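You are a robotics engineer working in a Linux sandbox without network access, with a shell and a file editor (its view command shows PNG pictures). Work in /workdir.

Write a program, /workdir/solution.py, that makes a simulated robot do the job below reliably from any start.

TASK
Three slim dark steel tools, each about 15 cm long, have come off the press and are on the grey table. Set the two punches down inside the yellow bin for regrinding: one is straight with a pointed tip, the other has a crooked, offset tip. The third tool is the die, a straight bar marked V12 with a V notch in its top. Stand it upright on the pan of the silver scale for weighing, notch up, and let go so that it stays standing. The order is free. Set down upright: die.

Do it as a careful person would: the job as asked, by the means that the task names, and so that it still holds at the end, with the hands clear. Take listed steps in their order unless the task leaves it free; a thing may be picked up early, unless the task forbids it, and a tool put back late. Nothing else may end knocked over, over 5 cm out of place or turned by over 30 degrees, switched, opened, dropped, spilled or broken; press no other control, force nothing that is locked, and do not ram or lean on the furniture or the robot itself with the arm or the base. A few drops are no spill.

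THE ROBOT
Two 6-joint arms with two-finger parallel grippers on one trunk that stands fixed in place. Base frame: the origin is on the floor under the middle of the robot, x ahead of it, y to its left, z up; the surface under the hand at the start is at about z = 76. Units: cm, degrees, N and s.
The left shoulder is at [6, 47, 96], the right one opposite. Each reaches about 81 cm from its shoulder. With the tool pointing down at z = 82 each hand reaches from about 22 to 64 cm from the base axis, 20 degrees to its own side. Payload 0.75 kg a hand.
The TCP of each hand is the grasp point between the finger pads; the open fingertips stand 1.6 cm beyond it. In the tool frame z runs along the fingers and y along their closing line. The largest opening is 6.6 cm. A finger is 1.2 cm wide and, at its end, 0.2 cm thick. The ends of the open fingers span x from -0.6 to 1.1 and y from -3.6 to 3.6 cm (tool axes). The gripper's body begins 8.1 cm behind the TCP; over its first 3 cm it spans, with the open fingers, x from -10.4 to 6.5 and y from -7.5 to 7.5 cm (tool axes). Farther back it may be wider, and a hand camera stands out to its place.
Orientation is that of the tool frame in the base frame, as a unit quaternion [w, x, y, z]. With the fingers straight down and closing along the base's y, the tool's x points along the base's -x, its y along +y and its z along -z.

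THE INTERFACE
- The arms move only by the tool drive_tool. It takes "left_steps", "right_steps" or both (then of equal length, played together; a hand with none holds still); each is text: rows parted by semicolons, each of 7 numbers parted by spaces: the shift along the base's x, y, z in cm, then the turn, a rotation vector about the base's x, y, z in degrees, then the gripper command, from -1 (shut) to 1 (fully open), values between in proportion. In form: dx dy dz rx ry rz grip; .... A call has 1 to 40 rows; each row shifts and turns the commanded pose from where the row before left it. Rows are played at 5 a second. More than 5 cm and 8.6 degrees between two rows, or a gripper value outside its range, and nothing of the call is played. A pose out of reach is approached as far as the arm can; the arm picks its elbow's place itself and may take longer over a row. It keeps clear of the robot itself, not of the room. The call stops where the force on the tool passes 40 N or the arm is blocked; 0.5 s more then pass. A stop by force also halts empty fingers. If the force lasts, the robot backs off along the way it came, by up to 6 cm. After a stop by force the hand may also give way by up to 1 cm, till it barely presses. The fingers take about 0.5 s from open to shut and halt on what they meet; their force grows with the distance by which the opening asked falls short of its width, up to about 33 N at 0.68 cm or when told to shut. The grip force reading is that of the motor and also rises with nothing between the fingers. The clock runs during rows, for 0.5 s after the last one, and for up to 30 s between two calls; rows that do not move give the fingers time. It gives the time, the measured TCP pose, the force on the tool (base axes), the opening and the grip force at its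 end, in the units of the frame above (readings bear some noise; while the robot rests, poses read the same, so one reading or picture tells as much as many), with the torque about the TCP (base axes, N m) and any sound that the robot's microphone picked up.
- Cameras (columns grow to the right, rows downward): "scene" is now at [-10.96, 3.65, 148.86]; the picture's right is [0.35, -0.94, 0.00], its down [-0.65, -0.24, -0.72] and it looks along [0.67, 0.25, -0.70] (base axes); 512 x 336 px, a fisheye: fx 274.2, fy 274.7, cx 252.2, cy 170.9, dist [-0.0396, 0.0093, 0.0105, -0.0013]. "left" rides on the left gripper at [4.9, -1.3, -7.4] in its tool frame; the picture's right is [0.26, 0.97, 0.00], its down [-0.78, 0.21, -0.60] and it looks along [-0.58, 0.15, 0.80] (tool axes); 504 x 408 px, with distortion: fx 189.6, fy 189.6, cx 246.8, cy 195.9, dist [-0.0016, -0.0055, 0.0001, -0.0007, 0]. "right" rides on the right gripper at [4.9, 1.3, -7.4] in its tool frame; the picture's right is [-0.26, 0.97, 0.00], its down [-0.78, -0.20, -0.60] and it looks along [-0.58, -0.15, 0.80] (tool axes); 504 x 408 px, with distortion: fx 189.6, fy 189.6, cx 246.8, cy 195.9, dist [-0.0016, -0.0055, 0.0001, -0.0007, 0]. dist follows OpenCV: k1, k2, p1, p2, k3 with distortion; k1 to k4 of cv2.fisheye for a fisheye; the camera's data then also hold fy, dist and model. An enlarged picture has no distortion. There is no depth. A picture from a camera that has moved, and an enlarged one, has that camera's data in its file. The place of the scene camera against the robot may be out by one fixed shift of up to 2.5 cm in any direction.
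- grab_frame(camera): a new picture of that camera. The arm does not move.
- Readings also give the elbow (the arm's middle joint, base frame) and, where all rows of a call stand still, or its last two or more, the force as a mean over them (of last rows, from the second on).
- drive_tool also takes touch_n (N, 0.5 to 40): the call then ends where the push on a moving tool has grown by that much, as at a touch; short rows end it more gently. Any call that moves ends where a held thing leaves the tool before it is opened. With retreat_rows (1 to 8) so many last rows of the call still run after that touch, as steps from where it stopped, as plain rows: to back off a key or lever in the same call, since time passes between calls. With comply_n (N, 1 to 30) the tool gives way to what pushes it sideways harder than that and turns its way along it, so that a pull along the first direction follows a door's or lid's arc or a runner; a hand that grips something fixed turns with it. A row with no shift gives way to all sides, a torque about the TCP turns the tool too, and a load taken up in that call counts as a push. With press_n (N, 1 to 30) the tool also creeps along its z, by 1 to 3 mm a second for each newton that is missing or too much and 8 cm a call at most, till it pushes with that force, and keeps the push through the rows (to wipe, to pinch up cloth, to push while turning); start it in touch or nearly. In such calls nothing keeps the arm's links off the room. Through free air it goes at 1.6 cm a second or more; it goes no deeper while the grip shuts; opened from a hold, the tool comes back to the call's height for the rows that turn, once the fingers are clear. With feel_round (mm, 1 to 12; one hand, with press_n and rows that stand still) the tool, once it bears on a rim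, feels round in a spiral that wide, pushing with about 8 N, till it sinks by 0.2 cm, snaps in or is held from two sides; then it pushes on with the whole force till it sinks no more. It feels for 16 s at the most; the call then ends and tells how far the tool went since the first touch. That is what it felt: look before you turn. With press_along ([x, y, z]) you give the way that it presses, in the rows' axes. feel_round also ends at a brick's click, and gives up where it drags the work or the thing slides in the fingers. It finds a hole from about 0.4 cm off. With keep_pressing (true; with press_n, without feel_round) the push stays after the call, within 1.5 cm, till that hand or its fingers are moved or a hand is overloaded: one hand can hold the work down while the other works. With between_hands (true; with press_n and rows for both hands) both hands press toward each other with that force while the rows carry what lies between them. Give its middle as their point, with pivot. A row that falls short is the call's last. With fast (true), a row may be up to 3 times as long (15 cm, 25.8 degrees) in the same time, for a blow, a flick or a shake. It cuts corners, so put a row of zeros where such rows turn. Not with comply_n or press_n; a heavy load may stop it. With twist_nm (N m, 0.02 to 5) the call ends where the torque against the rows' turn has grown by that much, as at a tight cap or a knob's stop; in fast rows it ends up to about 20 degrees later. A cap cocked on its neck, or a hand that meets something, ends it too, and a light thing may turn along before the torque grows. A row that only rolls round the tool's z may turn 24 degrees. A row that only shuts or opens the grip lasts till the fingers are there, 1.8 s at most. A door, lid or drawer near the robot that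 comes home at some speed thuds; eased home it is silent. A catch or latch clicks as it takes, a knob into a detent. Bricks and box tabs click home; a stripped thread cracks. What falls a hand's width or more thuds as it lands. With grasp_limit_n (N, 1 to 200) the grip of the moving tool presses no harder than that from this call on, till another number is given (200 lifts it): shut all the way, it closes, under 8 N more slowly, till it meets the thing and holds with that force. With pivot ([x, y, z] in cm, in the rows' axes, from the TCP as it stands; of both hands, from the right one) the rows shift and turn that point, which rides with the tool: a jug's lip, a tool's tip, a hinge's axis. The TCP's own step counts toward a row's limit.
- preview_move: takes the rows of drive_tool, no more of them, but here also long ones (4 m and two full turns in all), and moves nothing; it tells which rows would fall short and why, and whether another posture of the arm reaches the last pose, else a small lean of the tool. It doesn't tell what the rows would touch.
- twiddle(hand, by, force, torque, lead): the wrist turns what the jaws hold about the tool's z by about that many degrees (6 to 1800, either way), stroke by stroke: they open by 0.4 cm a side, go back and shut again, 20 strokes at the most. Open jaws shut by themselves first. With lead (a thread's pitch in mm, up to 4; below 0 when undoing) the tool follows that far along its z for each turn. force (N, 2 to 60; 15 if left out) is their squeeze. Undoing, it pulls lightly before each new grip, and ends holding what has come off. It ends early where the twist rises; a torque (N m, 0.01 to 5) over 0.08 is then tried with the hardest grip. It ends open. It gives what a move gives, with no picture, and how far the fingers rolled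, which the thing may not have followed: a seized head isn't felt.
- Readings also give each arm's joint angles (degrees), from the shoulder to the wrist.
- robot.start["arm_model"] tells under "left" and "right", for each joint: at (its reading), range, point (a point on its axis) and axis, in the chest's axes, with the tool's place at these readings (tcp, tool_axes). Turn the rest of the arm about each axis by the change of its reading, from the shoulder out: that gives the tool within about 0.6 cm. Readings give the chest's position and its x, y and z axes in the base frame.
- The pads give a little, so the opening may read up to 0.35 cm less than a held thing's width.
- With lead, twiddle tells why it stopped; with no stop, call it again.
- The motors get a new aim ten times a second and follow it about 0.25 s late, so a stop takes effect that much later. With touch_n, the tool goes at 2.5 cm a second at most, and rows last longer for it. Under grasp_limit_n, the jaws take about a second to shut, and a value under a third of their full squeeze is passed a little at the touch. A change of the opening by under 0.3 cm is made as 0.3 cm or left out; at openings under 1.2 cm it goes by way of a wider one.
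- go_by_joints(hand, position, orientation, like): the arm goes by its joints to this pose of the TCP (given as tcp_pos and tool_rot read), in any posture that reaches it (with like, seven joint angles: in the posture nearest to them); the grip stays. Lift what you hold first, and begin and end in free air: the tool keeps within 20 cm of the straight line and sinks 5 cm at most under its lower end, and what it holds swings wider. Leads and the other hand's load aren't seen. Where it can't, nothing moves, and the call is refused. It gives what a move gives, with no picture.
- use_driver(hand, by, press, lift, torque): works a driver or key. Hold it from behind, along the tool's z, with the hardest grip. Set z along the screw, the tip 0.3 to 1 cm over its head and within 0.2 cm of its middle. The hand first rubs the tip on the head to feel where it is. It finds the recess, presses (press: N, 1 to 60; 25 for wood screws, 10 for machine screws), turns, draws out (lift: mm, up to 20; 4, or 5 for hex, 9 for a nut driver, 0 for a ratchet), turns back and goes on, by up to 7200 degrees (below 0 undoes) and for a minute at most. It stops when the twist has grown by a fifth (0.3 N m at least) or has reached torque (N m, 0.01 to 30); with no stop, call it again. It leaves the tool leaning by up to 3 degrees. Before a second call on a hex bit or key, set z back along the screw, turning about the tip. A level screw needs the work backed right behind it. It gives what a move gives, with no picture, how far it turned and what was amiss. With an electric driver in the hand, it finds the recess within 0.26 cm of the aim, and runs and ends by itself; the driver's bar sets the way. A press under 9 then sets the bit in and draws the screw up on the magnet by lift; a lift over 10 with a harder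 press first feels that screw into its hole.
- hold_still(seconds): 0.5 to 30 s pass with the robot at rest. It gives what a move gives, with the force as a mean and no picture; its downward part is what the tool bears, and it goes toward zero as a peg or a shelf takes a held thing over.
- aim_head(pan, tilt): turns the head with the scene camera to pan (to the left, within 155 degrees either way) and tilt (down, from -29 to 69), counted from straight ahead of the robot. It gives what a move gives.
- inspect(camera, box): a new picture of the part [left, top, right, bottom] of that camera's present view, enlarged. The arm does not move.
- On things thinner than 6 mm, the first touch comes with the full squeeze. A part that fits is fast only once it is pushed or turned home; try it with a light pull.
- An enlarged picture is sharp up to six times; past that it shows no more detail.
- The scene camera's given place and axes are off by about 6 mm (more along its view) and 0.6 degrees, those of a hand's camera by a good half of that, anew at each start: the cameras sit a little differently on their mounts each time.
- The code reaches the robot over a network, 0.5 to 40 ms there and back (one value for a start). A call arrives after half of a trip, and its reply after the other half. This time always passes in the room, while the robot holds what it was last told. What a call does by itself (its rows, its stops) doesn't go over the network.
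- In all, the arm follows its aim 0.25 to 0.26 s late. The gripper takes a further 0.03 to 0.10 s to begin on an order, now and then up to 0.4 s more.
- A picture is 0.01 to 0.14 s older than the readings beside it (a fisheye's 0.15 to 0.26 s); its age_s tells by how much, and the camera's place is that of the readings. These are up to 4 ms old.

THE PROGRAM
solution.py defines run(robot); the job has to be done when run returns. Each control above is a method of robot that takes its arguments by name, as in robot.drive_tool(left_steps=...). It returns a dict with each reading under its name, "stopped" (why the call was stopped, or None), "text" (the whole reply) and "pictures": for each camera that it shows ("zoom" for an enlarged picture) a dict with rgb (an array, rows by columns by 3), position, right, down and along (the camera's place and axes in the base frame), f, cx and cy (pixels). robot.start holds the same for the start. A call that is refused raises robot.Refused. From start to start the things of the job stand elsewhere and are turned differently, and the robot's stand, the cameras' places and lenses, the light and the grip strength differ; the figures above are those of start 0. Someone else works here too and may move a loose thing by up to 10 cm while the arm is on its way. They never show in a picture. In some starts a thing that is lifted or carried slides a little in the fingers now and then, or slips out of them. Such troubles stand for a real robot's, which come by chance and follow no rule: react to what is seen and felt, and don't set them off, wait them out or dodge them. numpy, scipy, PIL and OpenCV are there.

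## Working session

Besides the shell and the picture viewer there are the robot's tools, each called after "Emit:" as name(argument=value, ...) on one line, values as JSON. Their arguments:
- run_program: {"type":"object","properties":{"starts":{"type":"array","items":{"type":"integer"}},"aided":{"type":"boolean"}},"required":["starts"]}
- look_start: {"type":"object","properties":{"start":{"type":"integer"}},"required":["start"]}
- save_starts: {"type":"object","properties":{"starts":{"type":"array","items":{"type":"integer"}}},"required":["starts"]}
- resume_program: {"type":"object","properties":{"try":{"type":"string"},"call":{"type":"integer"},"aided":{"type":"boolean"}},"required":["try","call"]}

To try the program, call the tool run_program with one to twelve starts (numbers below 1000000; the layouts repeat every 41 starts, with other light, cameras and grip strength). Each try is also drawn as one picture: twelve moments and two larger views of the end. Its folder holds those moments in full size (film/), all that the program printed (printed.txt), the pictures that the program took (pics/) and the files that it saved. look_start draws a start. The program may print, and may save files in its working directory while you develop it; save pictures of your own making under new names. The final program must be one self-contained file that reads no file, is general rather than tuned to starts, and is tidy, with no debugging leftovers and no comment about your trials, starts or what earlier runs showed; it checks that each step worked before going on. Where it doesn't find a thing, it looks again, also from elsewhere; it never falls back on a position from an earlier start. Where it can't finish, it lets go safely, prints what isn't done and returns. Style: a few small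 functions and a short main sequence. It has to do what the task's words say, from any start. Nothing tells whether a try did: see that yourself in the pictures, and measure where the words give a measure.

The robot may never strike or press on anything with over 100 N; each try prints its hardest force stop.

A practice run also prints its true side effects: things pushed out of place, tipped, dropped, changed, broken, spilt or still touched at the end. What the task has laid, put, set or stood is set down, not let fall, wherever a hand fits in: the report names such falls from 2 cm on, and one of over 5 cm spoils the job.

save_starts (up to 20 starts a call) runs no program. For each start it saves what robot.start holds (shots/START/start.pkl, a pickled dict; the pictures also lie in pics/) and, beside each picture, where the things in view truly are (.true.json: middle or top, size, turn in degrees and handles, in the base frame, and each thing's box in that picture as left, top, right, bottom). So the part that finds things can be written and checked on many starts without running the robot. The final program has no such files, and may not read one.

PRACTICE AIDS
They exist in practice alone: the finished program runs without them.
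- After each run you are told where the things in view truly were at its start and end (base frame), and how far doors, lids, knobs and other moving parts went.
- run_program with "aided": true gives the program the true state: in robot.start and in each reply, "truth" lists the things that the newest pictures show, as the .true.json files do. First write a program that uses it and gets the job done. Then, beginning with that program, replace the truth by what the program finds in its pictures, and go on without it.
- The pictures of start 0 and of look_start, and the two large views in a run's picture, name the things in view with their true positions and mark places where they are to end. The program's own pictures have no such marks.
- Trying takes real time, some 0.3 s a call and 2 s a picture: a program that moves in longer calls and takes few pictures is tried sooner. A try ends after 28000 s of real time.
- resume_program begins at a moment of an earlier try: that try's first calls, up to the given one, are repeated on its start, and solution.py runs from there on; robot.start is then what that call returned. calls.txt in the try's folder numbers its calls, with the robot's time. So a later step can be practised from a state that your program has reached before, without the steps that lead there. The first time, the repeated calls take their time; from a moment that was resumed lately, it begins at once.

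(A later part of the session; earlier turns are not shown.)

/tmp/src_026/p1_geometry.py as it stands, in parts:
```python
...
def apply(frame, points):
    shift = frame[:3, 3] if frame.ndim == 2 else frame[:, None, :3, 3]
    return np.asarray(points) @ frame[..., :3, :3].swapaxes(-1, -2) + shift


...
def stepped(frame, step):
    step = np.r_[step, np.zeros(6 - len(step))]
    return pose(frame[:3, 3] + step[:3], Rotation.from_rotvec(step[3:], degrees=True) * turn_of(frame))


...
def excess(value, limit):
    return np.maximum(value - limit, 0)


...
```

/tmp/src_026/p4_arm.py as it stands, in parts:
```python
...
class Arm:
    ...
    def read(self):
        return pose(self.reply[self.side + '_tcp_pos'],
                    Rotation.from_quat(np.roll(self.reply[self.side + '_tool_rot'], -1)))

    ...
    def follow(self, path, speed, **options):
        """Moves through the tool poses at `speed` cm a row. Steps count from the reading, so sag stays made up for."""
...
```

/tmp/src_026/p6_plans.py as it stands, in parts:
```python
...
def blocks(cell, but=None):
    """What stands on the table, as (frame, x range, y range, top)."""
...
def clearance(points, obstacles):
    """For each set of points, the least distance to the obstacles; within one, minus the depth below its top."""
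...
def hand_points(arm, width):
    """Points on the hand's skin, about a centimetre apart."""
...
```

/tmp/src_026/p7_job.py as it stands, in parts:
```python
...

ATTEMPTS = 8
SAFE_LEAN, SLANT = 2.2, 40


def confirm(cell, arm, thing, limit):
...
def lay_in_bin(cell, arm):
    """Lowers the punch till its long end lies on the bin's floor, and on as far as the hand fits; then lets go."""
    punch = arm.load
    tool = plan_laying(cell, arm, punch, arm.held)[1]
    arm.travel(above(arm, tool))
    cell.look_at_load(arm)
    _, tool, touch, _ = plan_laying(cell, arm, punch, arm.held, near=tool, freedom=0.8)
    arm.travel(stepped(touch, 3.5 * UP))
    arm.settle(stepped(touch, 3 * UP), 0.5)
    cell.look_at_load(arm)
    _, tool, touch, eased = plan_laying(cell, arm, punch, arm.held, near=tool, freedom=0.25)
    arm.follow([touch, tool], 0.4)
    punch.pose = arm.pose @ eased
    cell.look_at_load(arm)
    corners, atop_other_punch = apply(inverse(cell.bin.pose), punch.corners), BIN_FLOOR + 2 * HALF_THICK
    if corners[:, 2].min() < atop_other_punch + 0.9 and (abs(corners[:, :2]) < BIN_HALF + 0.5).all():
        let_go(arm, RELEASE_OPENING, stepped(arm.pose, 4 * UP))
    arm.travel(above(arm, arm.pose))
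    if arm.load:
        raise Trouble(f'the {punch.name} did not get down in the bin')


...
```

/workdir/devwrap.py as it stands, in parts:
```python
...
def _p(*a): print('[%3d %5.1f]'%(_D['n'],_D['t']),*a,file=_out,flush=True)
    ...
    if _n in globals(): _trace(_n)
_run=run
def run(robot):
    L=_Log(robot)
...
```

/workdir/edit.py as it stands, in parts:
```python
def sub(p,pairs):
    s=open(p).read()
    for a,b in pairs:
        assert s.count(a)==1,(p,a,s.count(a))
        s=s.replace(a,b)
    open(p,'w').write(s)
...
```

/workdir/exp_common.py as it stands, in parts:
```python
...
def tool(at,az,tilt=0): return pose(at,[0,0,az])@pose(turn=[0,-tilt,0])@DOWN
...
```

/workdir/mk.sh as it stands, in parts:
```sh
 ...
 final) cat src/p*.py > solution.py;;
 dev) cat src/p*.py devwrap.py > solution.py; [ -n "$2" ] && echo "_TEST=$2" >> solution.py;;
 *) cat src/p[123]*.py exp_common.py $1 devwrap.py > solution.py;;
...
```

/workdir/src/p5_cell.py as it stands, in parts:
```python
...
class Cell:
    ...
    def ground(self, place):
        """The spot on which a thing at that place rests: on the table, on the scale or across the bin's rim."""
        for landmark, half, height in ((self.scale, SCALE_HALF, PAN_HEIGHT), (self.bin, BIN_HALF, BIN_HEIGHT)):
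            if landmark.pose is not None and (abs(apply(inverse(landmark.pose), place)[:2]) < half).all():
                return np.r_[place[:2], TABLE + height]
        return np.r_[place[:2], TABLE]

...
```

```bash
cd /workdir; python3 - <<'E'
from edit import *
sub('src/p7_job.py',[("""    arm.follow([touch, tool], 0.4)
""","""    pressing = stepped(tool, -excess(FIRM_TOUCH, touch[2, 3] - tool[2, 3]) * UP)
    arm.follow([touch, tool, pressing], 0.4)
"""),("""ATTEMPTS = 8
SAFE_LEAN, SLANT = 2.2, 40
""","""ATTEMPTS = 8
SAFE_LEAN, SLANT = 2.2, 40
FIRM_TOUCH = 1.2  # How far the aim goes past a touch, so that the thing truly bears on the ground.
""")])
s=open('devwrap.py').read()
if '_plan=' not in s:
    s=s.replace("_run=run\n","""_plan=plan_laying
def plan_laying(cell,arm,punch,held,near=None,freedom=1.0):
    r=_plan(cell,arm,punch,held,near,freedom)
    if freedom<0.3:
        laid=r[1]@r[3]
        _p('   plan cost %.1f mid %.1f gap %.2f sink %.1f walls %.1f'%(r[0],laid[2,3]-TABLE,apply(laid,punch.shape.corners)[:,2].min()-TABLE-BIN_FLOOR,r[2][2,3]-r[1][2,3],clearance(apply(r[1][None],hand_points(arm,RELEASE_OPENING)),blocks(cell))[0]))
    return r
_run=run
""")
    open('devwrap.py','w').write(s)
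E
./mk.sh dev
```

```text
(no output)
```

Emit:
run_program(starts=[140,152,165,181,182,197,167,186,118,119,120,121])

```text
start 140: the program ran to its end; ended at 264 s after 208 calls; force stops 0; side effects: none; picture: runs/030_start140/film.png
truly, at the start (base frame, cm): straight punch middle [41.0, 31.0, 76.7], turned -90.0 degrees; parts bin middle [46.6, 8.3, 82.2], turned 95.0 degrees; offset punch middle [36.5, -14.0, 76.7], turned -171.0 degrees; bending die middle [48.7, -15.4, 83.5], turned 16.0 degrees; parts scale pan top [69.8, -15.0, 77.8], turned -90.0 degrees; parts scale tare button middle [59.4, -20.5, 77.9], slid to -0.0 (shut 0.0, open 0.2); bend key middle [59.5, -35.0, 84.3], slid to -0.0 (shut 0.0, open 0.5); belt run key middle [59.5, -42.0, 84.3], slid to -0.0 (shut 0.0, open 0.5)
truly, at the end (base frame, cm): straight punch middle [47.4, 9.2, 77.1], turned 31.0 degrees; parts bin middle [46.6, 8.3, 82.2], turned 95.0 degrees; offset punch middle [43.0, 8.9, 78.6], turned -149.0 degrees; bending die middle [66.0, -14.7, 85.3], turned -60.0 degrees; parts scale pan top [69.8, -15.0, 77.8], turned -90.0 degrees; microfibre cloth middle [40.7, -49.2, 76.3], its own corners [[29.8, -37.9, 76.3], [29.3, -59.4, 76.4], [50.9, -60.0, 76.3], [51.5, -38.6, 76.4]], 100% lying open; belt run key middle [59.5, -42.0, 84.3], slid to -0.0 (shut 0.0, open 0.5); belt stop key middle [59.5, -49.0, 84.3], slid to -0.0 (shut 0.0, open 0.5)
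truly, parts that move: parts scale tare button slides from 0 (shut) to 2 (open) mm: -0 at the start, -0 to -0 on the way, -0 at the end; bend key slides from 0 (shut) to 5 (open) mm: -0 at the start, -0 to -0 on the way, -0 at the end; belt run key slides from 0 (shut) to 5 (open) mm: -0 at the start, -0 to -0 on the way, -0 at the end; control switch turns from -45 (shut) to 45 (open) degrees: 45 at the start, 45 to 45 on the way, 45 at the end; belt stop key slides from 0 (shut) to 5 (open) mm: -0 at the start, -0 to -0 on the way, -0 at the end; angle dial turns from -50 (shut) to 50 (open) degrees: -50 at the start, -50 to -50 on the way, -50 at the end; regrip switch turns from -45 (shut) to 45 (open) degrees: -45 at the start, -45 to -45 on the way, -45 at the end; counter reset key slides from 0 (shut) to 5 (open) mm: -0 at the start, -0 to -0 on the way, -0 at the end

start 152: the program ran to its end; ended at 297 s after 242 calls; force stops 0; side effects: none; picture: runs/030_start152/film.png
truly, at the start (base frame, cm): straight punch middle [36.0, 31.0, 76.7], turned -90.0 degrees; parts bin middle [35.5, 8.4, 82.2], turned 66.0 degrees; offset punch middle [31.5, -14.0, 76.7], turned -171.0 degrees; bending die middle [45.0, -11.8, 83.5], turned 168.0 degrees; parts scale pan top [64.8, -15.0, 77.8], turned -90.0 degrees; parts scale tare button middle [54.4, -20.5, 77.9], slid to -0.0 (shut 0.0, open 0.2); bend key middle [54.5, -35.0, 84.3], slid to -0.0 (shut 0.0, open 0.5)
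truly, at the end (base frame, cm): straight punch middle [36.6, 7.8, 77.1], turned 36.0 degrees; parts bin middle [35.5, 8.4, 82.2], turned 66.0 degrees; offset punch middle [36.8, 6.3, 78.6], turned -128.0 degrees; bending die middle [65.3, -14.9, 85.3], turned 129.0 degrees; parts scale pan top [64.8, -15.0, 77.8], turned -90.0 degrees; belt run key middle [54.5, -42.0, 84.3], slid to -0.0 (shut 0.0, open 0.5); parts scale tare button middle [54.4, -20.5, 77.9], slid to -0.0 (shut 0.0, open 0.2); microfibre cloth middle [35.7, -49.2, 76.3], its own corners [[24.8, -37.9, 76.3], [24.3, -59.4, 76.4], [45.9, -60.0, 76.3], [46.5, -38.6, 76.4]], 100% lying open; belt stop key middle [54.5, -49.0, 84.3], slid to -0.0 (shut 0.0, open 0.5); control switch middle [63.2, -35.0, 84.7], turned to 45.0 degrees (shut -45.0, open 45.0); angle dial middle [63.2, -43.5, 84.7], turned to -50.0 degrees (shut -50.0, open 50.0); angle bracket middle [56.8, 42.0, 78.7], turned -87.0 degrees; gauge slider middle [70.7, 14.7, 92.0], slid to 0.0 (shut 0.0, open 9.8)
truly, parts that move: parts scale tare button slides from 0 (shut) to 2 (open) mm: -0 at the start, -0 to -0 on the way, -0 at the end; bend key slides from 0 (shut) to 5 (open) mm: -0 at the start, -0 to -0 on the way, -0 at the end; control switch turns from -45 (shut) to 45 (open) degrees: 45 at the start, 45 to 45 on the way, 45 at the end; angle dial turns from -50 (shut) to 50 (open) degrees: -50 at the start, -50 to -50 on the way, -50 at the end; counter reset key slides from 0 (shut) to 5 (open) mm: -0 at the start, -0 to -0 on the way, -0 at the end; gauge slider slides from 0 (shut) to 98 (open) mm: 0 at the start, 0 to 0 on the way, 0 at the end; belt stop key slides from 0 (shut) to 5 (open) mm: -0 at the start, -0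 to -0 on the way, -0 at the end; belt run key slides from 0 (shut) to 5 (open) mm: -0 at the start, -0 to -0 on the way, -0 at the end
the straight punch left the fingers

start 165: the program ran to its end; ended at 256 s after 202 calls; force stops 0; side effects: none; picture: runs/030_start165/film.png
truly, at the start (base frame, cm): straight punch middle [36.0, 31.0, 76.7], turned -90.0 degrees; parts bin middle [43.4, 9.7, 82.2], turned 2.0 degrees; offset punch middle [31.5, -14.0, 76.7], turned -171.0 degrees; bending die middle [37.8, -25.3, 83.5], turned 141.0 degrees; parts scale pan top [64.8, -15.0, 77.8], turned -90.0 degrees; parts scale tare button middle [54.4, -20.5, 77.9], slid to -0.0 (shut 0.0, open 0.2)
truly, at the end (base frame, cm): straight punch middle [42.8, 10.1, 77.1], turned -122.0 degrees; parts bin middle [43.4, 9.7, 82.2], turned 2.0 degrees; offset punch middle [47.6, 7.4, 78.2], turned 3.0 degrees; bending die middle [65.3, -15.9, 85.3], turned 10.0 degrees; parts scale pan top [64.8, -15.0, 77.8], turned -90.0 degrees; bend key middle [54.5, -35.0, 84.3], slid to -0.0 (shut 0.0, open 0.5); belt run key middle [54.5, -42.0, 84.3], slid to -0.0 (shut 0.0, open 0.5); microfibre cloth middle [35.7, -49.2, 76.3], its own corners [[24.8, -37.9, 76.3], [24.3, -59.4, 76.4], [45.9, -60.0, 76.3], [46.4, -38.6, 76.4]], 100% lying open; belt stop key middle [54.5, -49.0, 84.3], slid to -0.0 (shut 0.0, open 0.5); control switch middle [63.2, -35.0, 84.7], turned to 45.0 degrees (shut -45.0, open 45.0); angle bracket middle [56.8, 42.0, 78.7], turned -87.0 degrees; gauge slider middle [70.7, 14.6, 92.0], slid to 0.0 (shut 0.0, open 9.8); angle dial middle [63.2, -43.5, 84.7], turned to -50.0 degrees (shut -50.0, open 50.0); sanding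 block middle [65.0, 30.5, 77.5], turned -2.0 degrees
truly, parts that move: parts scale tare button slides from 0 (shut) to 2 (open) mm: -0 at the start, -0 to -0 on the way, -0 at the end; belt stop key slides from 0 (shut) to 5 (open) mm: -0 at the start, -0 to -0 on the way, -0 at the end; control switch turns from -45 (shut) to 45 (open) degrees: 45 at the start, 45 to 45 on the way, 45 at the end; angle dial turns from -50 (shut) to 50 (open) degrees: -50 at the start, -50 to -50 on the way, -50 at the end; gauge slider slides from 0 (shut) to 98 (open) mm: 0 at the start, 0 to 0 on the way, 0 at the end; bend key slides from 0 (shut) to 5 (open) mm: -0 at the start, -0 to -0 on the way, -0 at the end; belt run key slides from 0 (shut) to 5 (open) mm: -0 at the start, -0 to -0 on the way, -0 at the end; counter reset key slides from 0 (shut) to 5 (open) mm: -0 at the start, -0 to -0 on the way, -0 at the end

start 181: the program ran to its end; ended at 278 s after 218 calls; force stops 0; side effects: none; picture: runs/030_start181/film.png
truly, at the start (base frame, cm): straight punch middle [41.0, 31.0, 76.7], turned -90.0 degrees; parts bin middle [46.6, 8.3, 82.2], turned 95.0 degrees; offset punch middle [36.5, -14.0, 76.7], turned -171.0 degrees; bending die middle [48.7, -15.4, 83.5], turned 16.0 degrees; parts scale pan top [69.8, -15.0, 77.8], turned -90.0 degrees
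truly, at the end (base frame, cm): straight punch middle [45.9, 8.1, 77.1], turned -20.0 degrees; parts bin middle [46.6, 8.4, 82.2], turned 95.0 degrees; offset punch middle [45.0, 12.4, 77.1], turned 129.0 degrees; bending die middle [66.0, -14.7, 85.3], turned -60.0 degrees; parts scale pan top [69.8, -15.0, 77.8], turned -90.0 degrees; bend key middle [59.5, -35.0, 84.3], slid to -0.0 (shut 0.0, open 0.5); microfibre cloth middle [40.7, -49.2, 76.3], its own corners [[29.8, -37.9, 76.3], [29.3, -59.4, 76.4], [50.9, -60.0, 76.3], [51.5, -38.6, 76.4]], 100% lying open; belt run key middle [59.5, -42.0, 84.3], slid to -0.0 (shut 0.0, open 0.5); belt stop key middle [59.5, -49.0, 84.3], slid to -0.0 (shut 0.0, open 0.5)
truly, parts that move: bend key slides from 0 (shut) to 5 (open) mm: -0 at the start, -0 to -0 on the way, -0 at the end; control switch turns from -45 (shut) to 45 (open) degrees: 45 at the start, 45 to 45 on the way, 45 at the end; parts scale tare button slides from 0 (shut) to 2 (open) mm: -0 at the start, -0 to -0 on the way, -0 at the end; belt stop key slides from 0 (shut) to 5 (open) mm: -0 at the start, -0 to -0 on the way, -0 at the end; belt run key slides from 0 (shut) to 5 (open) mm: -0 at the start, -0 to -0 on the way, -0 at the end; angle dial turns from -50 (shut) to 50 (open) degrees: -50 at the start, -50 to -50 on the way, -50 at the end; regrip switch turns from -45 (shut) to 45 (open) degrees: -45 at the start, -45 to -45 on the way, -45 at the end; back gauge switch turns from -45 (shut) to 45 (open) degrees: -45 at the start, -45 to -45 on the way, -45 at the end
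the straight punch has been moved

start 182: the program ran to its end; ended at 716 s after 692 calls; force stops 1, the hardest at 40 N; side effects: die12 tipped; die12 on the floor; die12 was dropped, not set down; picture: runs/030_start182/film.png
truly, at the start (base frame, cm): straight punch middle [36.0, 36.0, 76.7], turned -90.0 degrees; parts bin middle [35.9, 12.3, 82.2], turned 174.0 degrees; offset punch middle [31.5, -9.0, 76.7], turned -171.0 degrees; bending die middle [37.1, -6.2, 83.5], turned -90.0 degrees; parts scale pan top [64.8, -10.0, 77.8], turned -90.0 degrees; gauge slider middle [70.7, 19.6, 92.0], slid to 0.0 (shut 0.0, open 9.8); parts scale tare button middle [54.4, -15.5, 77.9], slid to -0.0 (shut 0.0, open 0.2); bend key middle [54.5, -30.0, 84.3], slid to -0.0 (shut 0.0, open 0.5); height gauge middle [65.8, 16.7, 85.8], turned -90.0 degrees; sanding block middle [65.0, 35.5, 77.5], turned -2.0 degrees
truly, at the end (base frame, cm): straight punch middle [36.6, 12.2, 77.1], turned -2.0 degrees; parts bin middle [35.9, 12.1, 82.2], turned 174.0 degrees; offset punch middle [35.8, 9.2, 78.6], turned -179.0 degrees; bending die middle [10.4, -25.1, 1.9], turned 108.0 degrees; parts scale pan top [64.8, -10.0, 77.8], turned -90.0 degrees; belt run key middle [54.5, -37.0, 84.3], slid to -0.0 (shut 0.0, open 0.5); microfibre cloth middle [35.7, -44.2, 76.3], its own corners [[24.8, -32.9, 76.3], [24.3, -54.4, 76.4], [45.9, -55.0, 76.3], [46.4, -33.6, 76.4]], 100% lying open; belt stop key middle [54.5, -44.0, 84.3], slid to -0.0 (shut 0.0, open 0.5); parts scale tare button middle [54.4, -15.5, 77.9], slid to -0.0 (shut 0.0, open 0.2); control switch middle [63.2, -30.0, 84.7], turned to 45.0 degrees (shut -45.0, open 45.0);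 counter reset key middle [54.5, -51.0, 84.3], slid to -0.0 (shut 0.0, open 0.5); angle dial middle [63.2, -38.5, 84.7], turned to -50.0 degrees (shut -50.0, open 50.0); gauge slider middle [70.7, 19.6, 92.0], slid to 0.0 (shut 0.0, open 9.8)
truly, parts that move: gauge slider slides from 0 (shut) to 98 (open) mm: 0 at the start, 0 to 0 on the way, 0 at the end; parts scale tare button slides from 0 (shut) to 2 (open) mm: -0 at the start, -0 to -0 on the way, -0 at the end; bend key slides from 0 (shut) to 5 (open) mm: -0 at the start, -0 to -0 on the way, -0 at the end; control switch turns from -45 (shut) to 45 (open) degrees: 45 at the start, 45 to 45 on the way, 45 at the end; angle dial turns from -50 (shut) to 50 (open) degrees: -50 at the start, -50 to -50 on the way, -50 at the end; counter reset key slides from 0 (shut) to 5 (open) mm: -0 at the start, -0 to -0 on the way, -0 at the end; regrip switch turns from -45 (shut) to 45 (open) degrees: -45 at the start, -45 to -45 on the way, -45 at the end; belt stop key slides from 0 (shut) to 5 (open) mm: -0 at the start, -0 to -0 on the way, -0 at the end
the die left the fingers
the die is nowhere to be seen
the offset punch left the fingers
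the die is nowhere to be seen
Not done: the die is not seen in its place.

start 197: the program ran to its end; ended at 363 s after 297 calls; force stops 0; side effects: none; picture: runs/030_start197/film.png
truly, at the start (base frame, cm): straight punch middle [36.0, 36.0, 76.7], turned -90.0 degrees; parts bin middle [32.1, 14.7, 82.2], turned 179.0 degrees; offset punch middle [31.5, -9.0, 76.7], turned -171.0 degrees; bending die middle [44.1, -20.4, 83.5], turned 65.0 degrees; parts scale pan top [64.8, -10.0, 77.8], turned -90.0 degrees; parts scale tare button middle [54.4, -15.5, 77.9], slid to -0.0 (shut 0.0, open 0.2); bend key middle [54.5, -30.0, 84.3], slid to -0.0 (shut 0.0, open 0.5); gauge slider middle [70.7, 19.6, 92.0], slid to 0.0 (shut 0.0, open 9.8); belt run key middle [54.5, -37.0, 84.3], slid to -0.0 (shut 0.0, open 0.5)
truly, at the end (base frame, cm): straight punch middle [30.9, 13.5, 77.1], turned 97.0 degrees; parts bin middle [31.7, 14.1, 82.2], turned -179.0 degrees; offset punch middle [31.5, -9.0, 76.7], turned -171.0 degrees; bending die middle [65.3, -8.0, 85.3], turned 120.0 degrees; parts scale pan top [64.8, -10.0, 77.8], turned -90.0 degrees; belt run key middle [54.5, -37.0, 84.3], slid to -0.0 (shut 0.0, open 0.5); microfibre cloth middle [35.7, -44.2, 76.3], its own corners [[24.8, -32.9, 76.3], [24.3, -54.4, 76.4], [45.9, -55.0, 76.3], [46.4, -33.6, 76.4]], 100% lying open; belt stop key middle [54.5, -44.0, 84.3], slid to -0.0 (shut 0.0, open 0.5); parts scale tare button middle [54.4, -15.5, 77.9], slid to -0.0 (shut 0.0, open 0.2); control switch middle [63.2, -30.0, 84.7], turned to 45.0 degrees (shut -45.0, open 45.0); counter reset key middle [54.5, -51.0, 84.3], slid to -0.0 (shut 0.0, open 0.5); gauge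 slider middle [70.7, 19.6, 92.0], slid to 0.0 (shut 0.0, open 9.8)
truly, parts that move: parts scale tare button slides from 0 (shut) to 2 (open) mm: -0 at the start, -0 to -0 on the way, -0 at the end; bend key slides from 0 (shut) to 5 (open) mm: -0 at the start, -0 to -0 on the way, -0 at the end; gauge slider slides from 0 (shut) to 98 (open) mm: 0 at the start, 0 to 0 on the way, 0 at the end; belt run key slides from 0 (shut) to 5 (open) mm: -0 at the start, -0 to -0 on the way, -0 at the end; control switch turns from -45 (shut) to 45 (open) degrees: 45 at the start, 45 to 45 on the way, 45 at the end; angle dial turns from -50 (shut) to 50 (open) degrees: -50 at the start, -50 to -50 on the way, -50 at the end; regrip switch turns from -45 (shut) to 45 (open) degrees: -45 at the start, -45 to -45 on the way, -45 at the end; belt stop key slides from 0 (shut) to 5 (open) mm: -0 at the start, -0 to -0 on the way, -0 at the end
the left hand does not get down
the left hand does not get down
the left hand does not get down
the left hand does not get down
the left hand does not get down
the left hand does not get down
the left hand does not get down
the left hand does not get down
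Not done: the offset punch is not seen in its place.

start 167: the program ran to its end; ended at 250 s after 195 calls; force stops 0; side effects: none; picture: runs/030_start167/film.png
truly, at the start (base frame, cm): straight punch middle [36.0, 31.0, 76.7], turned -90.0 degrees; parts bin middle [35.3, 8.6, 82.2], turned -96.0 degrees; offset punch middle [31.5, -14.0, 76.7], turned -171.0 degrees; bending die middle [39.3, -24.3, 83.5], turned 11.0 degrees; parts scale pan top [64.8, -15.0, 77.8], turned -90.0 degrees; parts scale tare button middle [54.4, -20.5, 77.9], slid to -0.0 (shut 0.0, open 0.2); bend key middle [54.5, -35.0, 84.3], slid to -0.0 (shut 0.0, open 0.5)
truly, at the end (base frame, cm): straight punch middle [34.9, 9.4, 77.1], turned 93.0 degrees; parts bin middle [35.3, 8.6, 82.2], turned -96.0 degrees; offset punch middle [33.8, 8.9, 78.6], turned -91.0 degrees; bending die middle [67.2, -14.3, 85.3], turned -84.0 degrees; parts scale pan top [64.8, -15.0, 77.8], turned -90.0 degrees; bend key middle [54.5, -35.0, 84.3], slid to -0.0 (shut 0.0, open 0.5); belt run key middle [54.5, -42.0, 84.3], slid to -0.0 (shut 0.0, open 0.5); parts scale tare button middle [54.4, -20.5, 77.9], slid to -0.0 (shut 0.0, open 0.2); microfibre cloth middle [35.7, -49.2, 76.3], its own corners [[24.8, -37.9, 76.3], [24.3, -59.4, 76.4], [45.9, -60.0, 76.3], [46.4, -38.6, 76.4]], 100% lying open; belt stop key middle [54.5, -49.0, 84.3], slid to -0.0 (shut 0.0, open 0.5); control switch middle [63.2, -35.0, 84.7], turned to 45.0 degrees (shut -45.0, open 45.0); angle dial middle [63.2, -43.5, 84.7], turned to -50.0 degrees (shut -50.0, open 50.0); angle bracket middle [56.8, 42.0, 78.7], turned -87.0 degrees; counter reset key middle [54.5, -56.0,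 84.3], slid to -0.0 (shut 0.0, open 0.5); gauge slider middle [70.7, 14.6, 92.0], slid to 0.0 (shut 0.0, open 9.8); parts scale middle [63.0, -15.0, 76.9], turned -90.0 degrees
truly, parts that move: parts scale tare button slides from 0 (shut) to 2 (open) mm: -0 at the start, -0 to -0 on the way, -0 at the end; bend key slides from 0 (shut) to 5 (open) mm: -0 at the start, -0 to -0 on the way, -0 at the end; belt stop key slides from 0 (shut) to 5 (open) mm: -0 at the start, -0 to -0 on the way, -0 at the end; control switch turns from -45 (shut) to 45 (open) degrees: 45 at the start, 45 to 45 on the way, 45 at the end; angle dial turns from -50 (shut) to 50 (open) degrees: -50 at the start, -50 to -50 on the way, -50 at the end; gauge slider slides from 0 (shut) to 98 (open) mm: 0 at the start, 0 to 0 on the way, 0 at the end; belt run key slides from 0 (shut) to 5 (open) mm: -0 at the start, -0 to -0 on the way, -0 at the end; counter reset key slides from 0 (shut) to 5 (open) mm: -0 at the start, -0 to -0 on the way, -0 at the end

start 186: the program ran to its end; ended at 428 s after 313 calls; force stops 0; side effects: none; picture: runs/030_start186/film.png
truly, at the start (base frame, cm): straight punch middle [36.0, 36.0, 76.7], turned -90.0 degrees; parts bin middle [31.4, 9.3, 82.2], turned 81.0 degrees; offset punch middle [31.5, -9.0, 76.7], turned -171.0 degrees; bending die middle [29.6, -21.7, 83.5], turned 146.0 degrees; parts scale pan top [64.8, -10.0, 77.8], turned -90.0 degrees; gauge slider middle [70.7, 19.6, 92.0], slid to 0.0 (shut 0.0, open 9.8); parts scale tare button middle [54.4, -15.5, 77.9], slid to -0.0 (shut 0.0, open 0.2); bend key middle [54.5, -30.0, 84.3], slid to -0.0 (shut 0.0, open 0.5); height gauge middle [65.8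, 16.7, 85.8], turned -90.0 degrees; sanding block middle [65.0, 35.5, 77.5], turned -2.0 degrees; angle bracket middle [56.8, 47.0, 78.7], turned -87.0 degrees
truly, at the end (base frame, cm): straight punch middle [32.3, 9.0, 77.1], turned -75.0 degrees; parts bin middle [31.3, 9.3, 82.2], turned 81.0 degrees; offset punch middle [27.2, 10.4, 77.9], turned 118.0 degrees; bending die middle [61.4, -12.5, 85.3], turned -147.0 degrees; parts scale pan top [64.8, -10.0, 77.8], turned -90.0 degrees; belt run key middle [54.5, -37.0, 84.3], slid to -0.0 (shut 0.0, open 0.5); microfibre cloth middle [35.7, -44.2, 76.3], its own corners [[24.8, -32.9, 76.3], [24.3, -54.4, 76.4], [45.9, -55.0, 76.3], [46.4, -33.6, 76.4]], 100% lying open; belt stop key middle [54.5, -44.0, 84.3], slid to -0.0 (shut 0.0, open 0.5); parts scale tare button middle [54.4, -15.5, 77.9], slid to -0.0 (shut 0.0, open 0.2); control switch middle [63.2, -30.0, 84.7], turned to 45.0 degrees (shut -45.0, open 45.0); counter reset key middle [54.5, -51.0, 84.3], slid to -0.0 (shut 0.0, open 0.5); angle dial middle [63.2, -38.5, 84.7], turned to -50.0 degrees (shut -50.0, open 50.0); gauge slider middle [70.7, 19.6, 92.0], slid to 0.0 (shut 0.0, open 9.8)
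truly, parts that move: gauge slider slides from 0 (shut) to 98 (open) mm: 0 at the start, 0 to 0 on the way, 0 at the end; parts scale tare button slides from 0 (shut) to 2 (open) mm: -0 at the start, -0 to -0 on the way, -0 at the end; bend key slides from 0 (shut) to 5 (open) mm: -0 at the start, -0 to -0 on the way, -0 at the end; belt stop key slides from 0 (shut) to 5 (open) mm: -0 at the start, -0 to -0 on the way, -0 at the end; control switch turns from -45 (shut) to 45 (open) degrees: 45 at the start, 45 to 45 on the way, 45 at the end; angle dial turns from -50 (shut) to 50 (open) degrees: -50 at the start, -50 to -50 on the way, -50 at the end; regrip switch turns from -45 (shut) to 45 (open) degrees: -45 at the start, -45 to -45 on the way, -45 at the end; counter reset key slides from 0 (shut) to 5 (open) mm: -0 at the start, -0 to -0 on the way, -0 at the end
the offset punch left the fingers
the offset punch left the fingers

start 118: the program ran to its end; ended at 441 s after 315 calls; force stops 0; side effects: none; picture: runs/030_start118/film.png
truly, at the start (base frame, cm): straight punch middle [41.0, 31.0, 76.7], turned -90.0 degrees; parts bin middle [37.8, 13.9, 82.2], turned -91.0 degrees; offset punch middle [36.5, -14.0, 76.7], turned -171.0 degrees; bending die middle [39.8, -28.2, 83.5], turned -91.0 degrees; parts scale pan top [69.8, -15.0, 77.8], turned -90.0 degrees; parts scale tare button middle [59.4, -20.5, 77.9], slid to -0.0 (shut 0.0, open 0.2)
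truly, at the end (base frame, cm): straight punch middle [37.9, 14.3, 77.1], turned -141.0 degrees; parts bin middle [37.7, 14.0, 82.2], turned -91.0 degrees; offset punch middle [36.0, 19.0, 77.1], turned 91.0 degrees; bending die middle [67.5, -16.2, 85.3], turned -60.0 degrees; parts scale pan top [69.8, -15.0, 77.8], turned -90.0 degrees; bend key middle [59.5, -35.0, 84.3], slid to -0.0 (shut 0.0, open 0.5); microfibre cloth middle [40.7, -49.2, 76.3], its own corners [[29.8, -37.9, 76.3], [29.3, -59.4, 76.4], [50.9, -60.0, 76.3], [51.4, -38.6, 76.4]], 100% lying open; belt run key middle [59.5, -42.0, 84.3], slid to -0.0 (shut 0.0, open 0.5); belt stop key middle [59.5, -49.0, 84.3], slid to -0.0 (shut 0.0, open 0.5); control switch middle [68.2, -35.0, 84.7], turned to 45.0 degrees (shut -45.0, open 45.0)
truly, parts that move: parts scale tare button slides from 0 (shut) to 2 (open) mm: -0 at the start, -0 to -0 on the way, -0 at the end; bend key slides from 0 (shut) to 5 (open) mm: -0 at the start, -0 to -0 on the way, -0 at the end; control switch turns from -45 (shut) to 45 (open) degrees: 45 at the start, 45 to 45 on the way, 45 at the end; belt stop key slides from 0 (shut) to 5 (open) mm: -0 at the start, -0 to -0 on the way, -0 at the end; belt run key slides from 0 (shut) to 5 (open) mm: -0 at the start, -0 to -0 on the way, -0 at the end; counter reset key slides from 0 (shut) to 5 (open) mm: -0 at the start, -0 to -0 on the way, -0 at the end; angle dial turns from -50 (shut) to 50 (open) degrees: -50 at the start, -50 to -50 on the way, -50 at the end; back gauge switch turns from -45 (shut) to 45 (open) degrees: -45 at the start, -45 to -45 on the way, -45 at the end
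the offset punch is not where it was
the offset punch has been moved
the left hand does not get down
the offset punch left the fingers

start 119: the program ran to its end; ended at 409 s after 324 calls; force stops 0; side effects: none; picture: runs/030_start119/film.png
truly, at the start (base frame, cm): straight punch middle [36.0, 31.0, 76.7], turned -90.0 degrees; parts bin middle [38.5, 9.4, 82.2], turned 58.0 degrees; offset punch middle [31.5, -14.0, 76.7], turned -171.0 degrees; bending die middle [39.0, -11.4, 83.5], turned 146.0 degrees; parts scale pan top [64.8, -15.0, 77.8], turned -90.0 degrees; parts scale tare button middle [54.4, -20.5, 77.9], slid to -0.0 (shut 0.0, open 0.2); bend key middle [54.5, -35.0, 84.3], slid to -0.0 (shut 0.0, open 0.5)
truly, at the end (base frame, cm): straight punch middle [37.0, 10.8, 77.1], turned -163.0 degrees; parts bin middle [38.5, 9.4, 82.2], turned 58.0 degrees; offset punch middle [36.9, 6.0, 78.2], turned -128.0 degrees; bending die middle [61.0, -16.0, 85.3], turned 120.0 degrees; parts scale pan top [64.8, -15.0, 77.8], turned -90.0 degrees; bend key middle [54.5, -35.0, 84.3], slid to -0.0 (shut 0.0, open 0.5); belt run key middle [54.5, -42.0, 84.3], slid to -0.0 (shut 0.0, open 0.5); parts scale tare button middle [54.4, -20.5, 77.9], slid to -0.0 (shut 0.0, open 0.2); microfibre cloth middle [35.7, -49.2, 76.3], its own corners [[24.8, -37.9, 76.3], [24.3, -59.4, 76.4], [45.9, -60.0, 76.3], [46.5, -38.6, 76.4]], 100% lying open; belt stop key middle [54.5, -49.0, 84.3], slid to -0.0 (shut 0.0, open 0.5); angle dial middle [63.2, -43.5, 84.7], turned to -50.0 degrees (shut -50.0, open 50.0); angle bracket middle [56.8, 42.0, 78.7], turned -87.0 degrees; gauge slider middle [70.7, 14.7, 92.0], slid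 to 0.0 (shut 0.0, open 9.8); parts scale middle [63.0, -15.0, 76.9], turned -90.0 degrees; counter reset key middle [54.5, -56.0, 84.3], slid to -0.0 (shut 0.0, open 0.5)
truly, parts that move: parts scale tare button slides from 0 (shut) to 2 (open) mm: -0 at the start, -0 to -0 on the way, -0 at the end; bend key slides from 0 (shut) to 5 (open) mm: -0 at the start, -0 to -0 on the way, -0 at the end; belt run key slides from 0 (shut) to 5 (open) mm: -0 at the start, -0 to -0 on the way, -0 at the end; control switch turns from -45 (shut) to 45 (open) degrees: 45 at the start, 45 to 45 on the way, 45 at the end; angle dial turns from -50 (shut) to 50 (open) degrees: -50 at the start, -50 to -50 on the way, -50 at the end; gauge slider slides from 0 (shut) to 98 (open) mm: 0 at the start, 0 to 0 on the way, 0 at the end; belt stop key slides from 0 (shut) to 5 (open) mm: -0 at the start, -0 to -0 on the way, -0 at the end; counter reset key slides from 0 (shut) to 5 (open) mm: -0 at the start, -0 to -0 on the way, -0 at the end
the left hand does not get down
the left hand does not get down
the left hand does not get down
the left hand does not get down
the left hand does not get down
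the left hand does not get down
the left hand does not get down

start 120: the program ran to its end; ended at 247 s after 201 calls; force stops 0; side effects: none; picture: runs/030_start120/film.png
truly, at the start (base frame, cm): straight punch middle [36.0, 31.0, 76.7], turned -90.0 degrees; parts bin middle [32.5, 11.0, 82.2], turned -107.0 degrees; offset punch middle [31.5, -14.0, 76.7], turned -171.0 degrees; bending die middle [38.1, -21.8, 83.5], turned 62.0 degrees; parts scale pan top [64.8, -15.0, 77.8], turned -90.0 degrees; parts scale tare button middle [54.4, -20.5, 77.9], slid to -0.0 (shut 0.0, open 0.2)
truly, at the end (base frame, cm): straight punch middle [32.8, 11.9, 77.1], turned 100.0 degrees; parts bin middle [32.5, 11.0, 82.2], turned -107.0 degrees; offset punch middle [30.0, 13.2, 78.6], turned -89.0 degrees; bending die middle [61.8, -12.2, 85.3], turned -78.0 degrees; parts scale pan top [64.8, -15.0, 77.8], turned -90.0 degrees; bend key middle [54.5, -35.0, 84.3], slid to -0.0 (shut 0.0, open 0.5); belt run key middle [54.5, -42.0, 84.3], slid to -0.0 (shut 0.0, open 0.5); parts scale tare button middle [54.4, -20.5, 77.9], slid to -0.0 (shut 0.0, open 0.2); microfibre cloth middle [35.7, -49.2, 76.3], its own corners [[24.8, -37.9, 76.3], [24.3, -59.4, 76.4], [45.9, -60.0, 76.3], [46.4, -38.6, 76.4]], 100% lying open; belt stop key middle [54.5, -49.0, 84.3], slid to -0.0 (shut 0.0, open 0.5); control switch middle [63.2, -35.0, 84.7], turned to 45.0 degrees (shut -45.0, open 45.0); angle bracket middle [56.8, 42.0, 78.7], turned -87.0 degrees; angle dial middle [63.2, -43.5, 84.7], turned to -50.0 degrees (shut -50.0, open 50.0); gauge slider middle [70.7, 14.6, 92.0], slid to 0.0 (shut 0.0, open 9.8); parts scale middle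 [63.0, -15.0, 76.9], turned -90.0 degrees
truly, parts that move: parts scale tare button slides from 0 (shut) to 2 (open) mm: -0 at the start, -0 to -0 on the way, -0 at the end; control switch turns from -45 (shut) to 45 (open) degrees: 45 at the start, 45 to 45 on the way, 45 at the end; angle dial turns from -50 (shut) to 50 (open) degrees: -50 at the start, -50 to -50 on the way, -50 at the end; gauge slider slides from 0 (shut) to 98 (open) mm: 0 at the start, 0 to 0 on the way, 0 at the end; belt run key slides from 0 (shut) to 5 (open) mm: -0 at the start, -0 to -0 on the way, -0 at the end; belt stop key slides from 0 (shut) to 5 (open) mm: -0 at the start, -0 to -0 on the way, -0 at the end; bend key slides from 0 (shut) to 5 (open) mm: -0 at the start, -0 to -0 on the way, -0 at the end; regrip switch turns from -45 (shut) to 45 (open) degrees: -45 at the start, -45 to -45 on the way, -45 at the end

start 121: the program ran to its end; ended at 308 s after 248 calls; force stops 0; side effects: none; picture: runs/030_start121/film.png
truly, at the start (base frame, cm): straight punch middle [36.0, 26.0, 76.7], turned -90.0 degrees; parts bin middle [38.2, 3.2, 82.2], turned 127.0 degrees; offset punch middle [31.5, -19.0, 76.7], turned -171.0 degrees; bending die middle [41.5, -14.2, 83.5], turned 6.0 degrees; parts scale pan top [64.8, -20.0, 77.8], turned -90.0 degrees; parts scale tare button middle [54.4, -25.5, 77.9], slid to -0.0 (shut 0.0, open 0.2); bend key middle [54.5, -40.0, 84.3], slid to -0.0 (shut 0.0, open 0.5); parts scale middle [63.0, -20.0, 76.9], turned -90.0 degrees
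truly, at the end (base frame, cm): straight punch middle [38.0, 2.7, 77.1], turned 0.0 degrees; parts bin middle [38.2, 3.2, 82.2], turned 127.0 degrees; offset punch middle [36.1, 4.9, 77.9], turned 124.0 degrees; bending die middle [65.1, -18.8, 85.3], turned -50.0 degrees; parts scale pan top [64.8, -20.0, 77.8], turned -90.0 degrees; bend key middle [54.5, -40.0, 84.3], slid to -0.0 (shut 0.0, open 0.5); belt run key middle [54.5, -47.0, 84.3], slid to -0.0 (shut 0.0, open 0.5); microfibre cloth middle [35.7, -54.2, 76.3], its own corners [[24.8, -42.9, 76.3], [24.3, -64.4, 76.4], [45.9, -65.0, 76.3], [46.5, -43.6, 76.4]], 100% lying open; angle bracket middle [56.8, 37.0, 78.7], turned -87.0 degrees; control switch middle [63.2, -40.0, 84.7], turned to 45.0 degrees (shut -45.0, open 45.0); belt stop key middle [54.5, -54.0, 84.3], slid to -0.0 (shut 0.0, open 0.5); parts scale middle [63.0, -20.0, 76.9], turned -90.0 degrees; sanding block middle [65.0, 25.5, 77.5], turned -2.0 degrees
truly, parts that move: parts scale tare button slides from 0 (shut) to 2 (open) mm: -0 at the start, -0 to -0 on the way, -0 at the end; bend key slides from 0 (shut) to 5 (open) mm: -0 at the start, -0 to -0 on the way, -0 at the end; control switch turns from -45 (shut) to 45 (open) degrees: 45 at the start, 45 to 45 on the way, 45 at the end; belt run key slides from 0 (shut) to 5 (open) mm: -0 at the start, -0 to -0 on the way, -0 at the end; belt stop key slides from 0 (shut) to 5 (open) mm: -0 at the start, -0 to -0 on the way, -0 at the end; angle dial turns from -50 (shut) to 50 (open) degrees: -50 at the start, -50 to -50 on the way, -50 at the end; regrip switch turns from -45 (shut) to 45 (open) degrees: -45 at the start, -45 to -45 on the way, -45 at the end; gauge slider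 slides from 0 (shut) to 98 (open) mm: 0 at the start, 0 to 0 on the way, 0 at the end
the die left the fingers
```

```bash
cd /workdir; grep -h 'plan cost' runs/030*/dbg.txt | cut -c12-80 | tr '\n' ';' | sed 's/  */ /g'; echo; grep -v '  orient' runs/030_start197/dbg.txt | awk '{n=substr($0,2)+0} n>=140&&n<=200' | sed 's/  */ /g; s/| TRUE None yaw None tilt None low 0//' | cut -c1-200 | head -50
```

```text
 plan cost 4.2 mid 4.1 gap 0.00 sink 2.2 walls 1.4; plan cost 9.2 mid 7.6 gap 0.00 sink 0.0 walls 1.5; plan cost 3.7 mid 3.5 gap 0.01 sink 3.1 walls 1.4; plan cost 4.9 mid 3.5 gap 0.01 sink 2.4 walls 1.4; plan cost 3.7 mid 3.5 gap 0.00 sink 3.4 walls 1.4; plan cost 4.2 mid 2.6 gap 0.01 sink 6.2 walls 1.4; plan cost 3.7 mid 3.7 gap 0.00 sink 0.3 walls 1.4; plan cost 5.2 mid 3.8 gap 0.01 sink 1.0 walls 1.4; plan cost 4.5 mid 4.4 gap 0.00 sink 1.7 walls 1.4; plan cost 9.2 mid 7.4 gap 0.00 sink 0.4 walls 1.4; plan cost 4.3 mid 4.1 gap 0.00 sink 2.8 walls 1.4; plan cost 4.5 mid 3.3 gap 0.01 sink 1.1 walls 1.4; plan cost 3.8 mid 3.7 gap 0.00 sink 1.5 walls 1.4; plan cost 7.5 mid 6.4 gap 0.00 sink 0.8 walls 1.4; plan cost 3.8 mid 3.6 gap 0.00 sink 2.5 walls 1.4; plan cost 4.7 mid 3.3 gap 0.01 sink 1.7 walls 1.5; plan cost 3.7 mid 3.7 gap 0.00 sink 0.1 walls 1.4; plan cost 9.4 mid 7.6 gap 0.00 sink 0.2 walls 1.4; plan cost 4.0 mid 3.8 gap 0.01 sink 1.3 walls 1.4; plan cost 7.6 mid 6.0 gap 0.00 sink 1.5 walls 1.4; plan cost 4.5 mid 4.3 gap 0.00 sink 3.1 walls 1.4; plan cost 7.1 mid 5.3 gap 0.01 sink 1.6 walls 1.4; plan cost 4.1 mid 3.9 gap 0.00 sink 2.5 walls 1.4;
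[140 154.9] look_in_bin 29.75 shown 1.00
[140 154.9] >> pick left offset punch 
[141 161.5] l 3 d [0. 0. 0. 0. 0. 0.] at [ 28.4 14.9 103.7] q [ 87. -3. 87. -140.] F [ 7. -12. 3.] w 5.41 0.0 
[142 170.1] l 40 d [ 0.3 -16.9 -0.3 -22.6 18.7 215.6] at [ 28.4 -1.8 104.4] q [56. 18. 84. 79.] F [ 2. -3. 7.] w 5.41 0.1 
[143 173.6] l 15 d [ 1.8 -3.8 -13.3 6.2 24.2 62.9] at [30.6 -5.5 91.2] q [ 65. 13. 62. 146.] F [ 3. -2. 5.] w 5.41 0.0 
[147 173.6] look_at True 0.77 [0.56, 0.78] offset punch at [31.7 -8.8 76.7] az -89 lean 90.0 low 76.00  [-0. -0.3 0.3 -2. 1.5 0.9] 0.8s
[148 176.8] l 9 d [ 0.5 0.6 -8.9 4.1 -3.6 0.4] at [31. -4.7 82.4] q [ 71. 8. 52. 147.] F [ 2. -2. 5.] w 5.41 0.0 
[152 176.8] look_at True 0.72 [0.66, 0.72] offset punch at [32. -8.6 76.7] az -90 lean 90.0 low 76.00  [-0.1 -0.1 0.4 -2.6 0.1 1.1] 0.7s
[153 179.0] l 5 d [ 0.5 -0.1 -2.9 0.3 1.3 -0. ] at [31.1 -4.6 79. ] q [ 70. 10. 50. 145.] F [-11. 18. 3.] w 5.41 0.1 
[154 179.7] l 1 d [ 0.3 -0.1 0.2 -0.3 -0.3 -0.1] at [31.3 -4.6 79. ] q [ 69. 10. 51. 145.] F [-11. 18. 4.] w 5.41 0.1 
[155 182.0] l 16 d [ 0. 0. -2.3 0. 0. 0. ] at [31.5 -4.8 78.7] q [ 69. 10. 50. 145.] F [ 2. -5. 1.] w 5.41 0.0 STOP stopped in row 9 (left hand): the force on the tool changed by as much as was asked;
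[156 183.9] l 14 d [ 0. 0. -2. 0. 0. 0.] at [31.4 -4.7 78.7] q [ 69. 10. 50. 145.] F [-8. 14. -0.] w 5.41 0.1 STOP stopped in row 7 (left hand): the force on the tool changed by as much as was asked; 
[157 187.5] l 14 d [ 0. 0. -2. 0. 0. 0.] at [31.6 -5.1 78.8] q [ 69. 10. 49. 145.] F [-1. 2. -1.] w 5.41 0.0 STOP stopped in row 14 (left hand): the force on the tool changed by as much as was asked; 
[157 187.5] !! TROUBLE the left hand does not get down
[157 187.5] >> pick left offset punch 
[158 194.0] l 3 d [0. 0. 0. 0. 0. 0.] at [31.7 -5.1 78.9] q [ 69. 10. 49. 145.] F [-0. 0. -1.] w 5.41 0.1 
[159 195.3] l 4 d [-0.2 0.3 10.5 0.7 0.2 -0.5] at [31.4 -4.7 87.4] q [ 62. 8. 64. 148.] F [ 1. 0. -8.] w 5.41 0.0 
[163 195.3] look_at True 0.77 [0.62, 0.78] offset punch at [32. -8.7 76.7] az -89 lean 90.0 low 76.00  [-0.1 0.1 0.5 -3.3 -0.4 0.9] 0.9s
[164 197.8] l 5 d [ 0.1 -0.4 -5.2 -1. -0.5 0.5] at [32. -5.5 85.4] q [ 66. 9. 56. 147.] F [ 1. -2. 6.] w 5.41 0.2 
[165 199.5] l 6 d [-0.3 0.3 -2.8 2.2 1.4 0.1] at [31.4 -4.9 82.2] q [ 67. 9. 55. 147.] F [-9. 16. 3.] w 5.41 0.0 
[169 199.5] look_at True 0.72 [0.66, 0.73] offset punch at [32.1 -8.6 76.7] az -90 lean 90.0 low 76.00  [ 0. -0.1 0.5 -3. -0.9 1.1] 0.9s
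[170 201.7] l 4 d [ 0.1 0.1 -2.7 -0.2 0.6 -0.5] at [31.5 -5.2 79.7] q [ 67. 10. 52. 145.] F [-1. -2. 5.] w 5.41 0.1 
[171 202.6] l 2 d [ 0. 0.3 -0.5 0.2 0.3 0.2] at [31.6 -4.8 79.2] q [ 68. 10. 51. 145.] F [ 0. -2. 5.] w 5.41 0.1 
[172 204.9] l 18 d [ 0. 0. -2.6 0. 0. 0. ] at [31.6 -5. 78.8] q [ 68. 11. 51. 144.] F [-2. 2. -1.] w 5.41 0.1 STOP stopped in row 9 (left hand): the force on the tool changed by as much as was asked; 
[173 207.6] l 15 d [ 0. 0. -2.1 0. 0. 0. ] at [31.7 -5.2 78.9] q [ 68. 11. 50. 144.] F [-1. 1. -0.] w 5.41 0.2 STOP stopped in row 11 (left hand): the force on the tool changed by as much as was asked
[174 211.1] l 15 d [ 0. 0. -2.2 0. 0. 0. ] at [32. -5.8 79.1] q [ 68. 12. 48. 144.] F [-1. 3. 19.] w 5.41 0.1 
[174 211.1] !! TROUBLE the left hand does not get down
[174 211.1] >> pick left offset punch 
[175 217.1] l 3 d [0. 0. 0. 0. 0. 0.] at [32. -5.8 79.1] q [ 68. 12. 48. 144.] F [-2. 2. 17.] w 5.41 0.0 
[176 218.4] l 4 d [-0.4 1. 10.2 3.3 1.1 -0.8] at [31.2 -4.1 84.8] q [ 63. 9. 64. 147.] F [ 1. 0. -8.] w 5.41 0.1 
[180 218.4] look_at True 0.79 [0.69, 0.79] offset punch at [32. -8.6 76.7] az -89 lean 90.0 low 76.00  [-0.1 0.1 0.5 -3.2 -1.1 0.9] 0.9s
[181 220.4] l 3 d [ 0.4 -0.8 -2.7 -3.3 -1.6 0.9] at [31.8 -5.1 83.6] q [ 66. 10. 56. 146.] F [ 8. -15. 0.] w 5.41 0.2 
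[182 221.5] l 3 d [-0.2 0.1 -1.5 0.9 0.6 0. ] at [31.8 -5. 83.2] q [ 67. 10. 55. 146.] F [ 5. -7. 3.] w 5.41 0.0 
[183 222.6] l 3 d [-0.1 0. -1.1 1.1 0.7 -0.1] at [31.5 -4.9 82.3] q [ 67. 10. 55. 146.] F [-10. 18. 2.] w 5.41 0.1 
[187 222.6] look_at True 0.74 [0.65, 0.74] offset punch at [32.1 -8.6 76.7] az -90 lean 90.0 low 76.00  [-0. -0. 0.5 -3.5 -1.4 1. ] 0.8s
[188 224.7] l 4 d [ 0.1 -0. -2.8 0.7 0.3 -0.5] at [31.4 -4.8 79.4] q [ 66. 10. 54. 145.] F [-9. 17. 4.] w 5.41 0.0 
[189 226.9] l 19 d [ 0. 0. -2.8 0. 0. 0. ] at [31.4 -4.8 78.6] q [ 66. 11. 54. 144.] F [-6. 10. -1.] w 5.41 0.2 STOP stopped in row 8 (left hand): the force on the tool changed by as much as was asked
[190 230.1] l 13 d [ 0. 0. -1.9 0. 0. 0. ] at [31.6 -5.1 78.6] q [ 66. 11. 52. 144.] F [0. 3. 1.] w 5.41 0.0 STOP stopped in row 13 (left hand): the force on the tool changed by as much as was asked; 
[191 233.4] l 14 d [ 0. 0. -2. 0. 0. 0.] at [31.9 -5.6 78.8] q [ 66. 11. 50. 145.] F [-1. 2. 16.] w 5.41 0.0 
[191 233.4] !! TROUBLE the left hand does not get down
[191 233.4] >> pick left offset punch 
[192 239.0] l 3 d [0. 0. 0. 0. 0. 0.] at [31.9 -5.6 78.9] q [ 66. 11. 50. 145.] F [-1. 2. 16.] w 5.41 0.0 
[193 240.3] l 4 d [-0.3 0.8 10.5 2. 1. -0.2] at [31.1 -4.2 85. ] q [ 62. 9. 65. 147.] F [-1. -0. -8.] w 5.41 0.1 
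[197 240.3] look_at True 0.78 [0.66, 0.78] offset punch at [32.1 -8.6 76.7] az -89 lean 90.0 low 76.00  [-0.1 0. 0.5 -3.3 -1. 0.9] 0.7s
[198 242.1] l 3 d [ 0.5 -0.7 -3. -3.3 -2.1 1. ] at [31.8 -5. 83.5] q [ 66. 9. 56. 146.] F [ 10. -17. -2.] w 5.41 0.0 
[199 243.2] l 3 d [-0.1 -0. -1.4 0.6 0.5 -0.1] at [31.8 -5.2 83.4] q [ 66. 10. 56. 146.] F [-3. 7. 2.] w 5.41 0.1 
[200 244.3] l 3 d [-0.2 0.1 -1.3 1.1 0.6 -0.2] at [31.7 -4.9 82.4] q [ 66. 10. 56. 146.] F [-9. 17. 2.] w 5.41 0.0 
```

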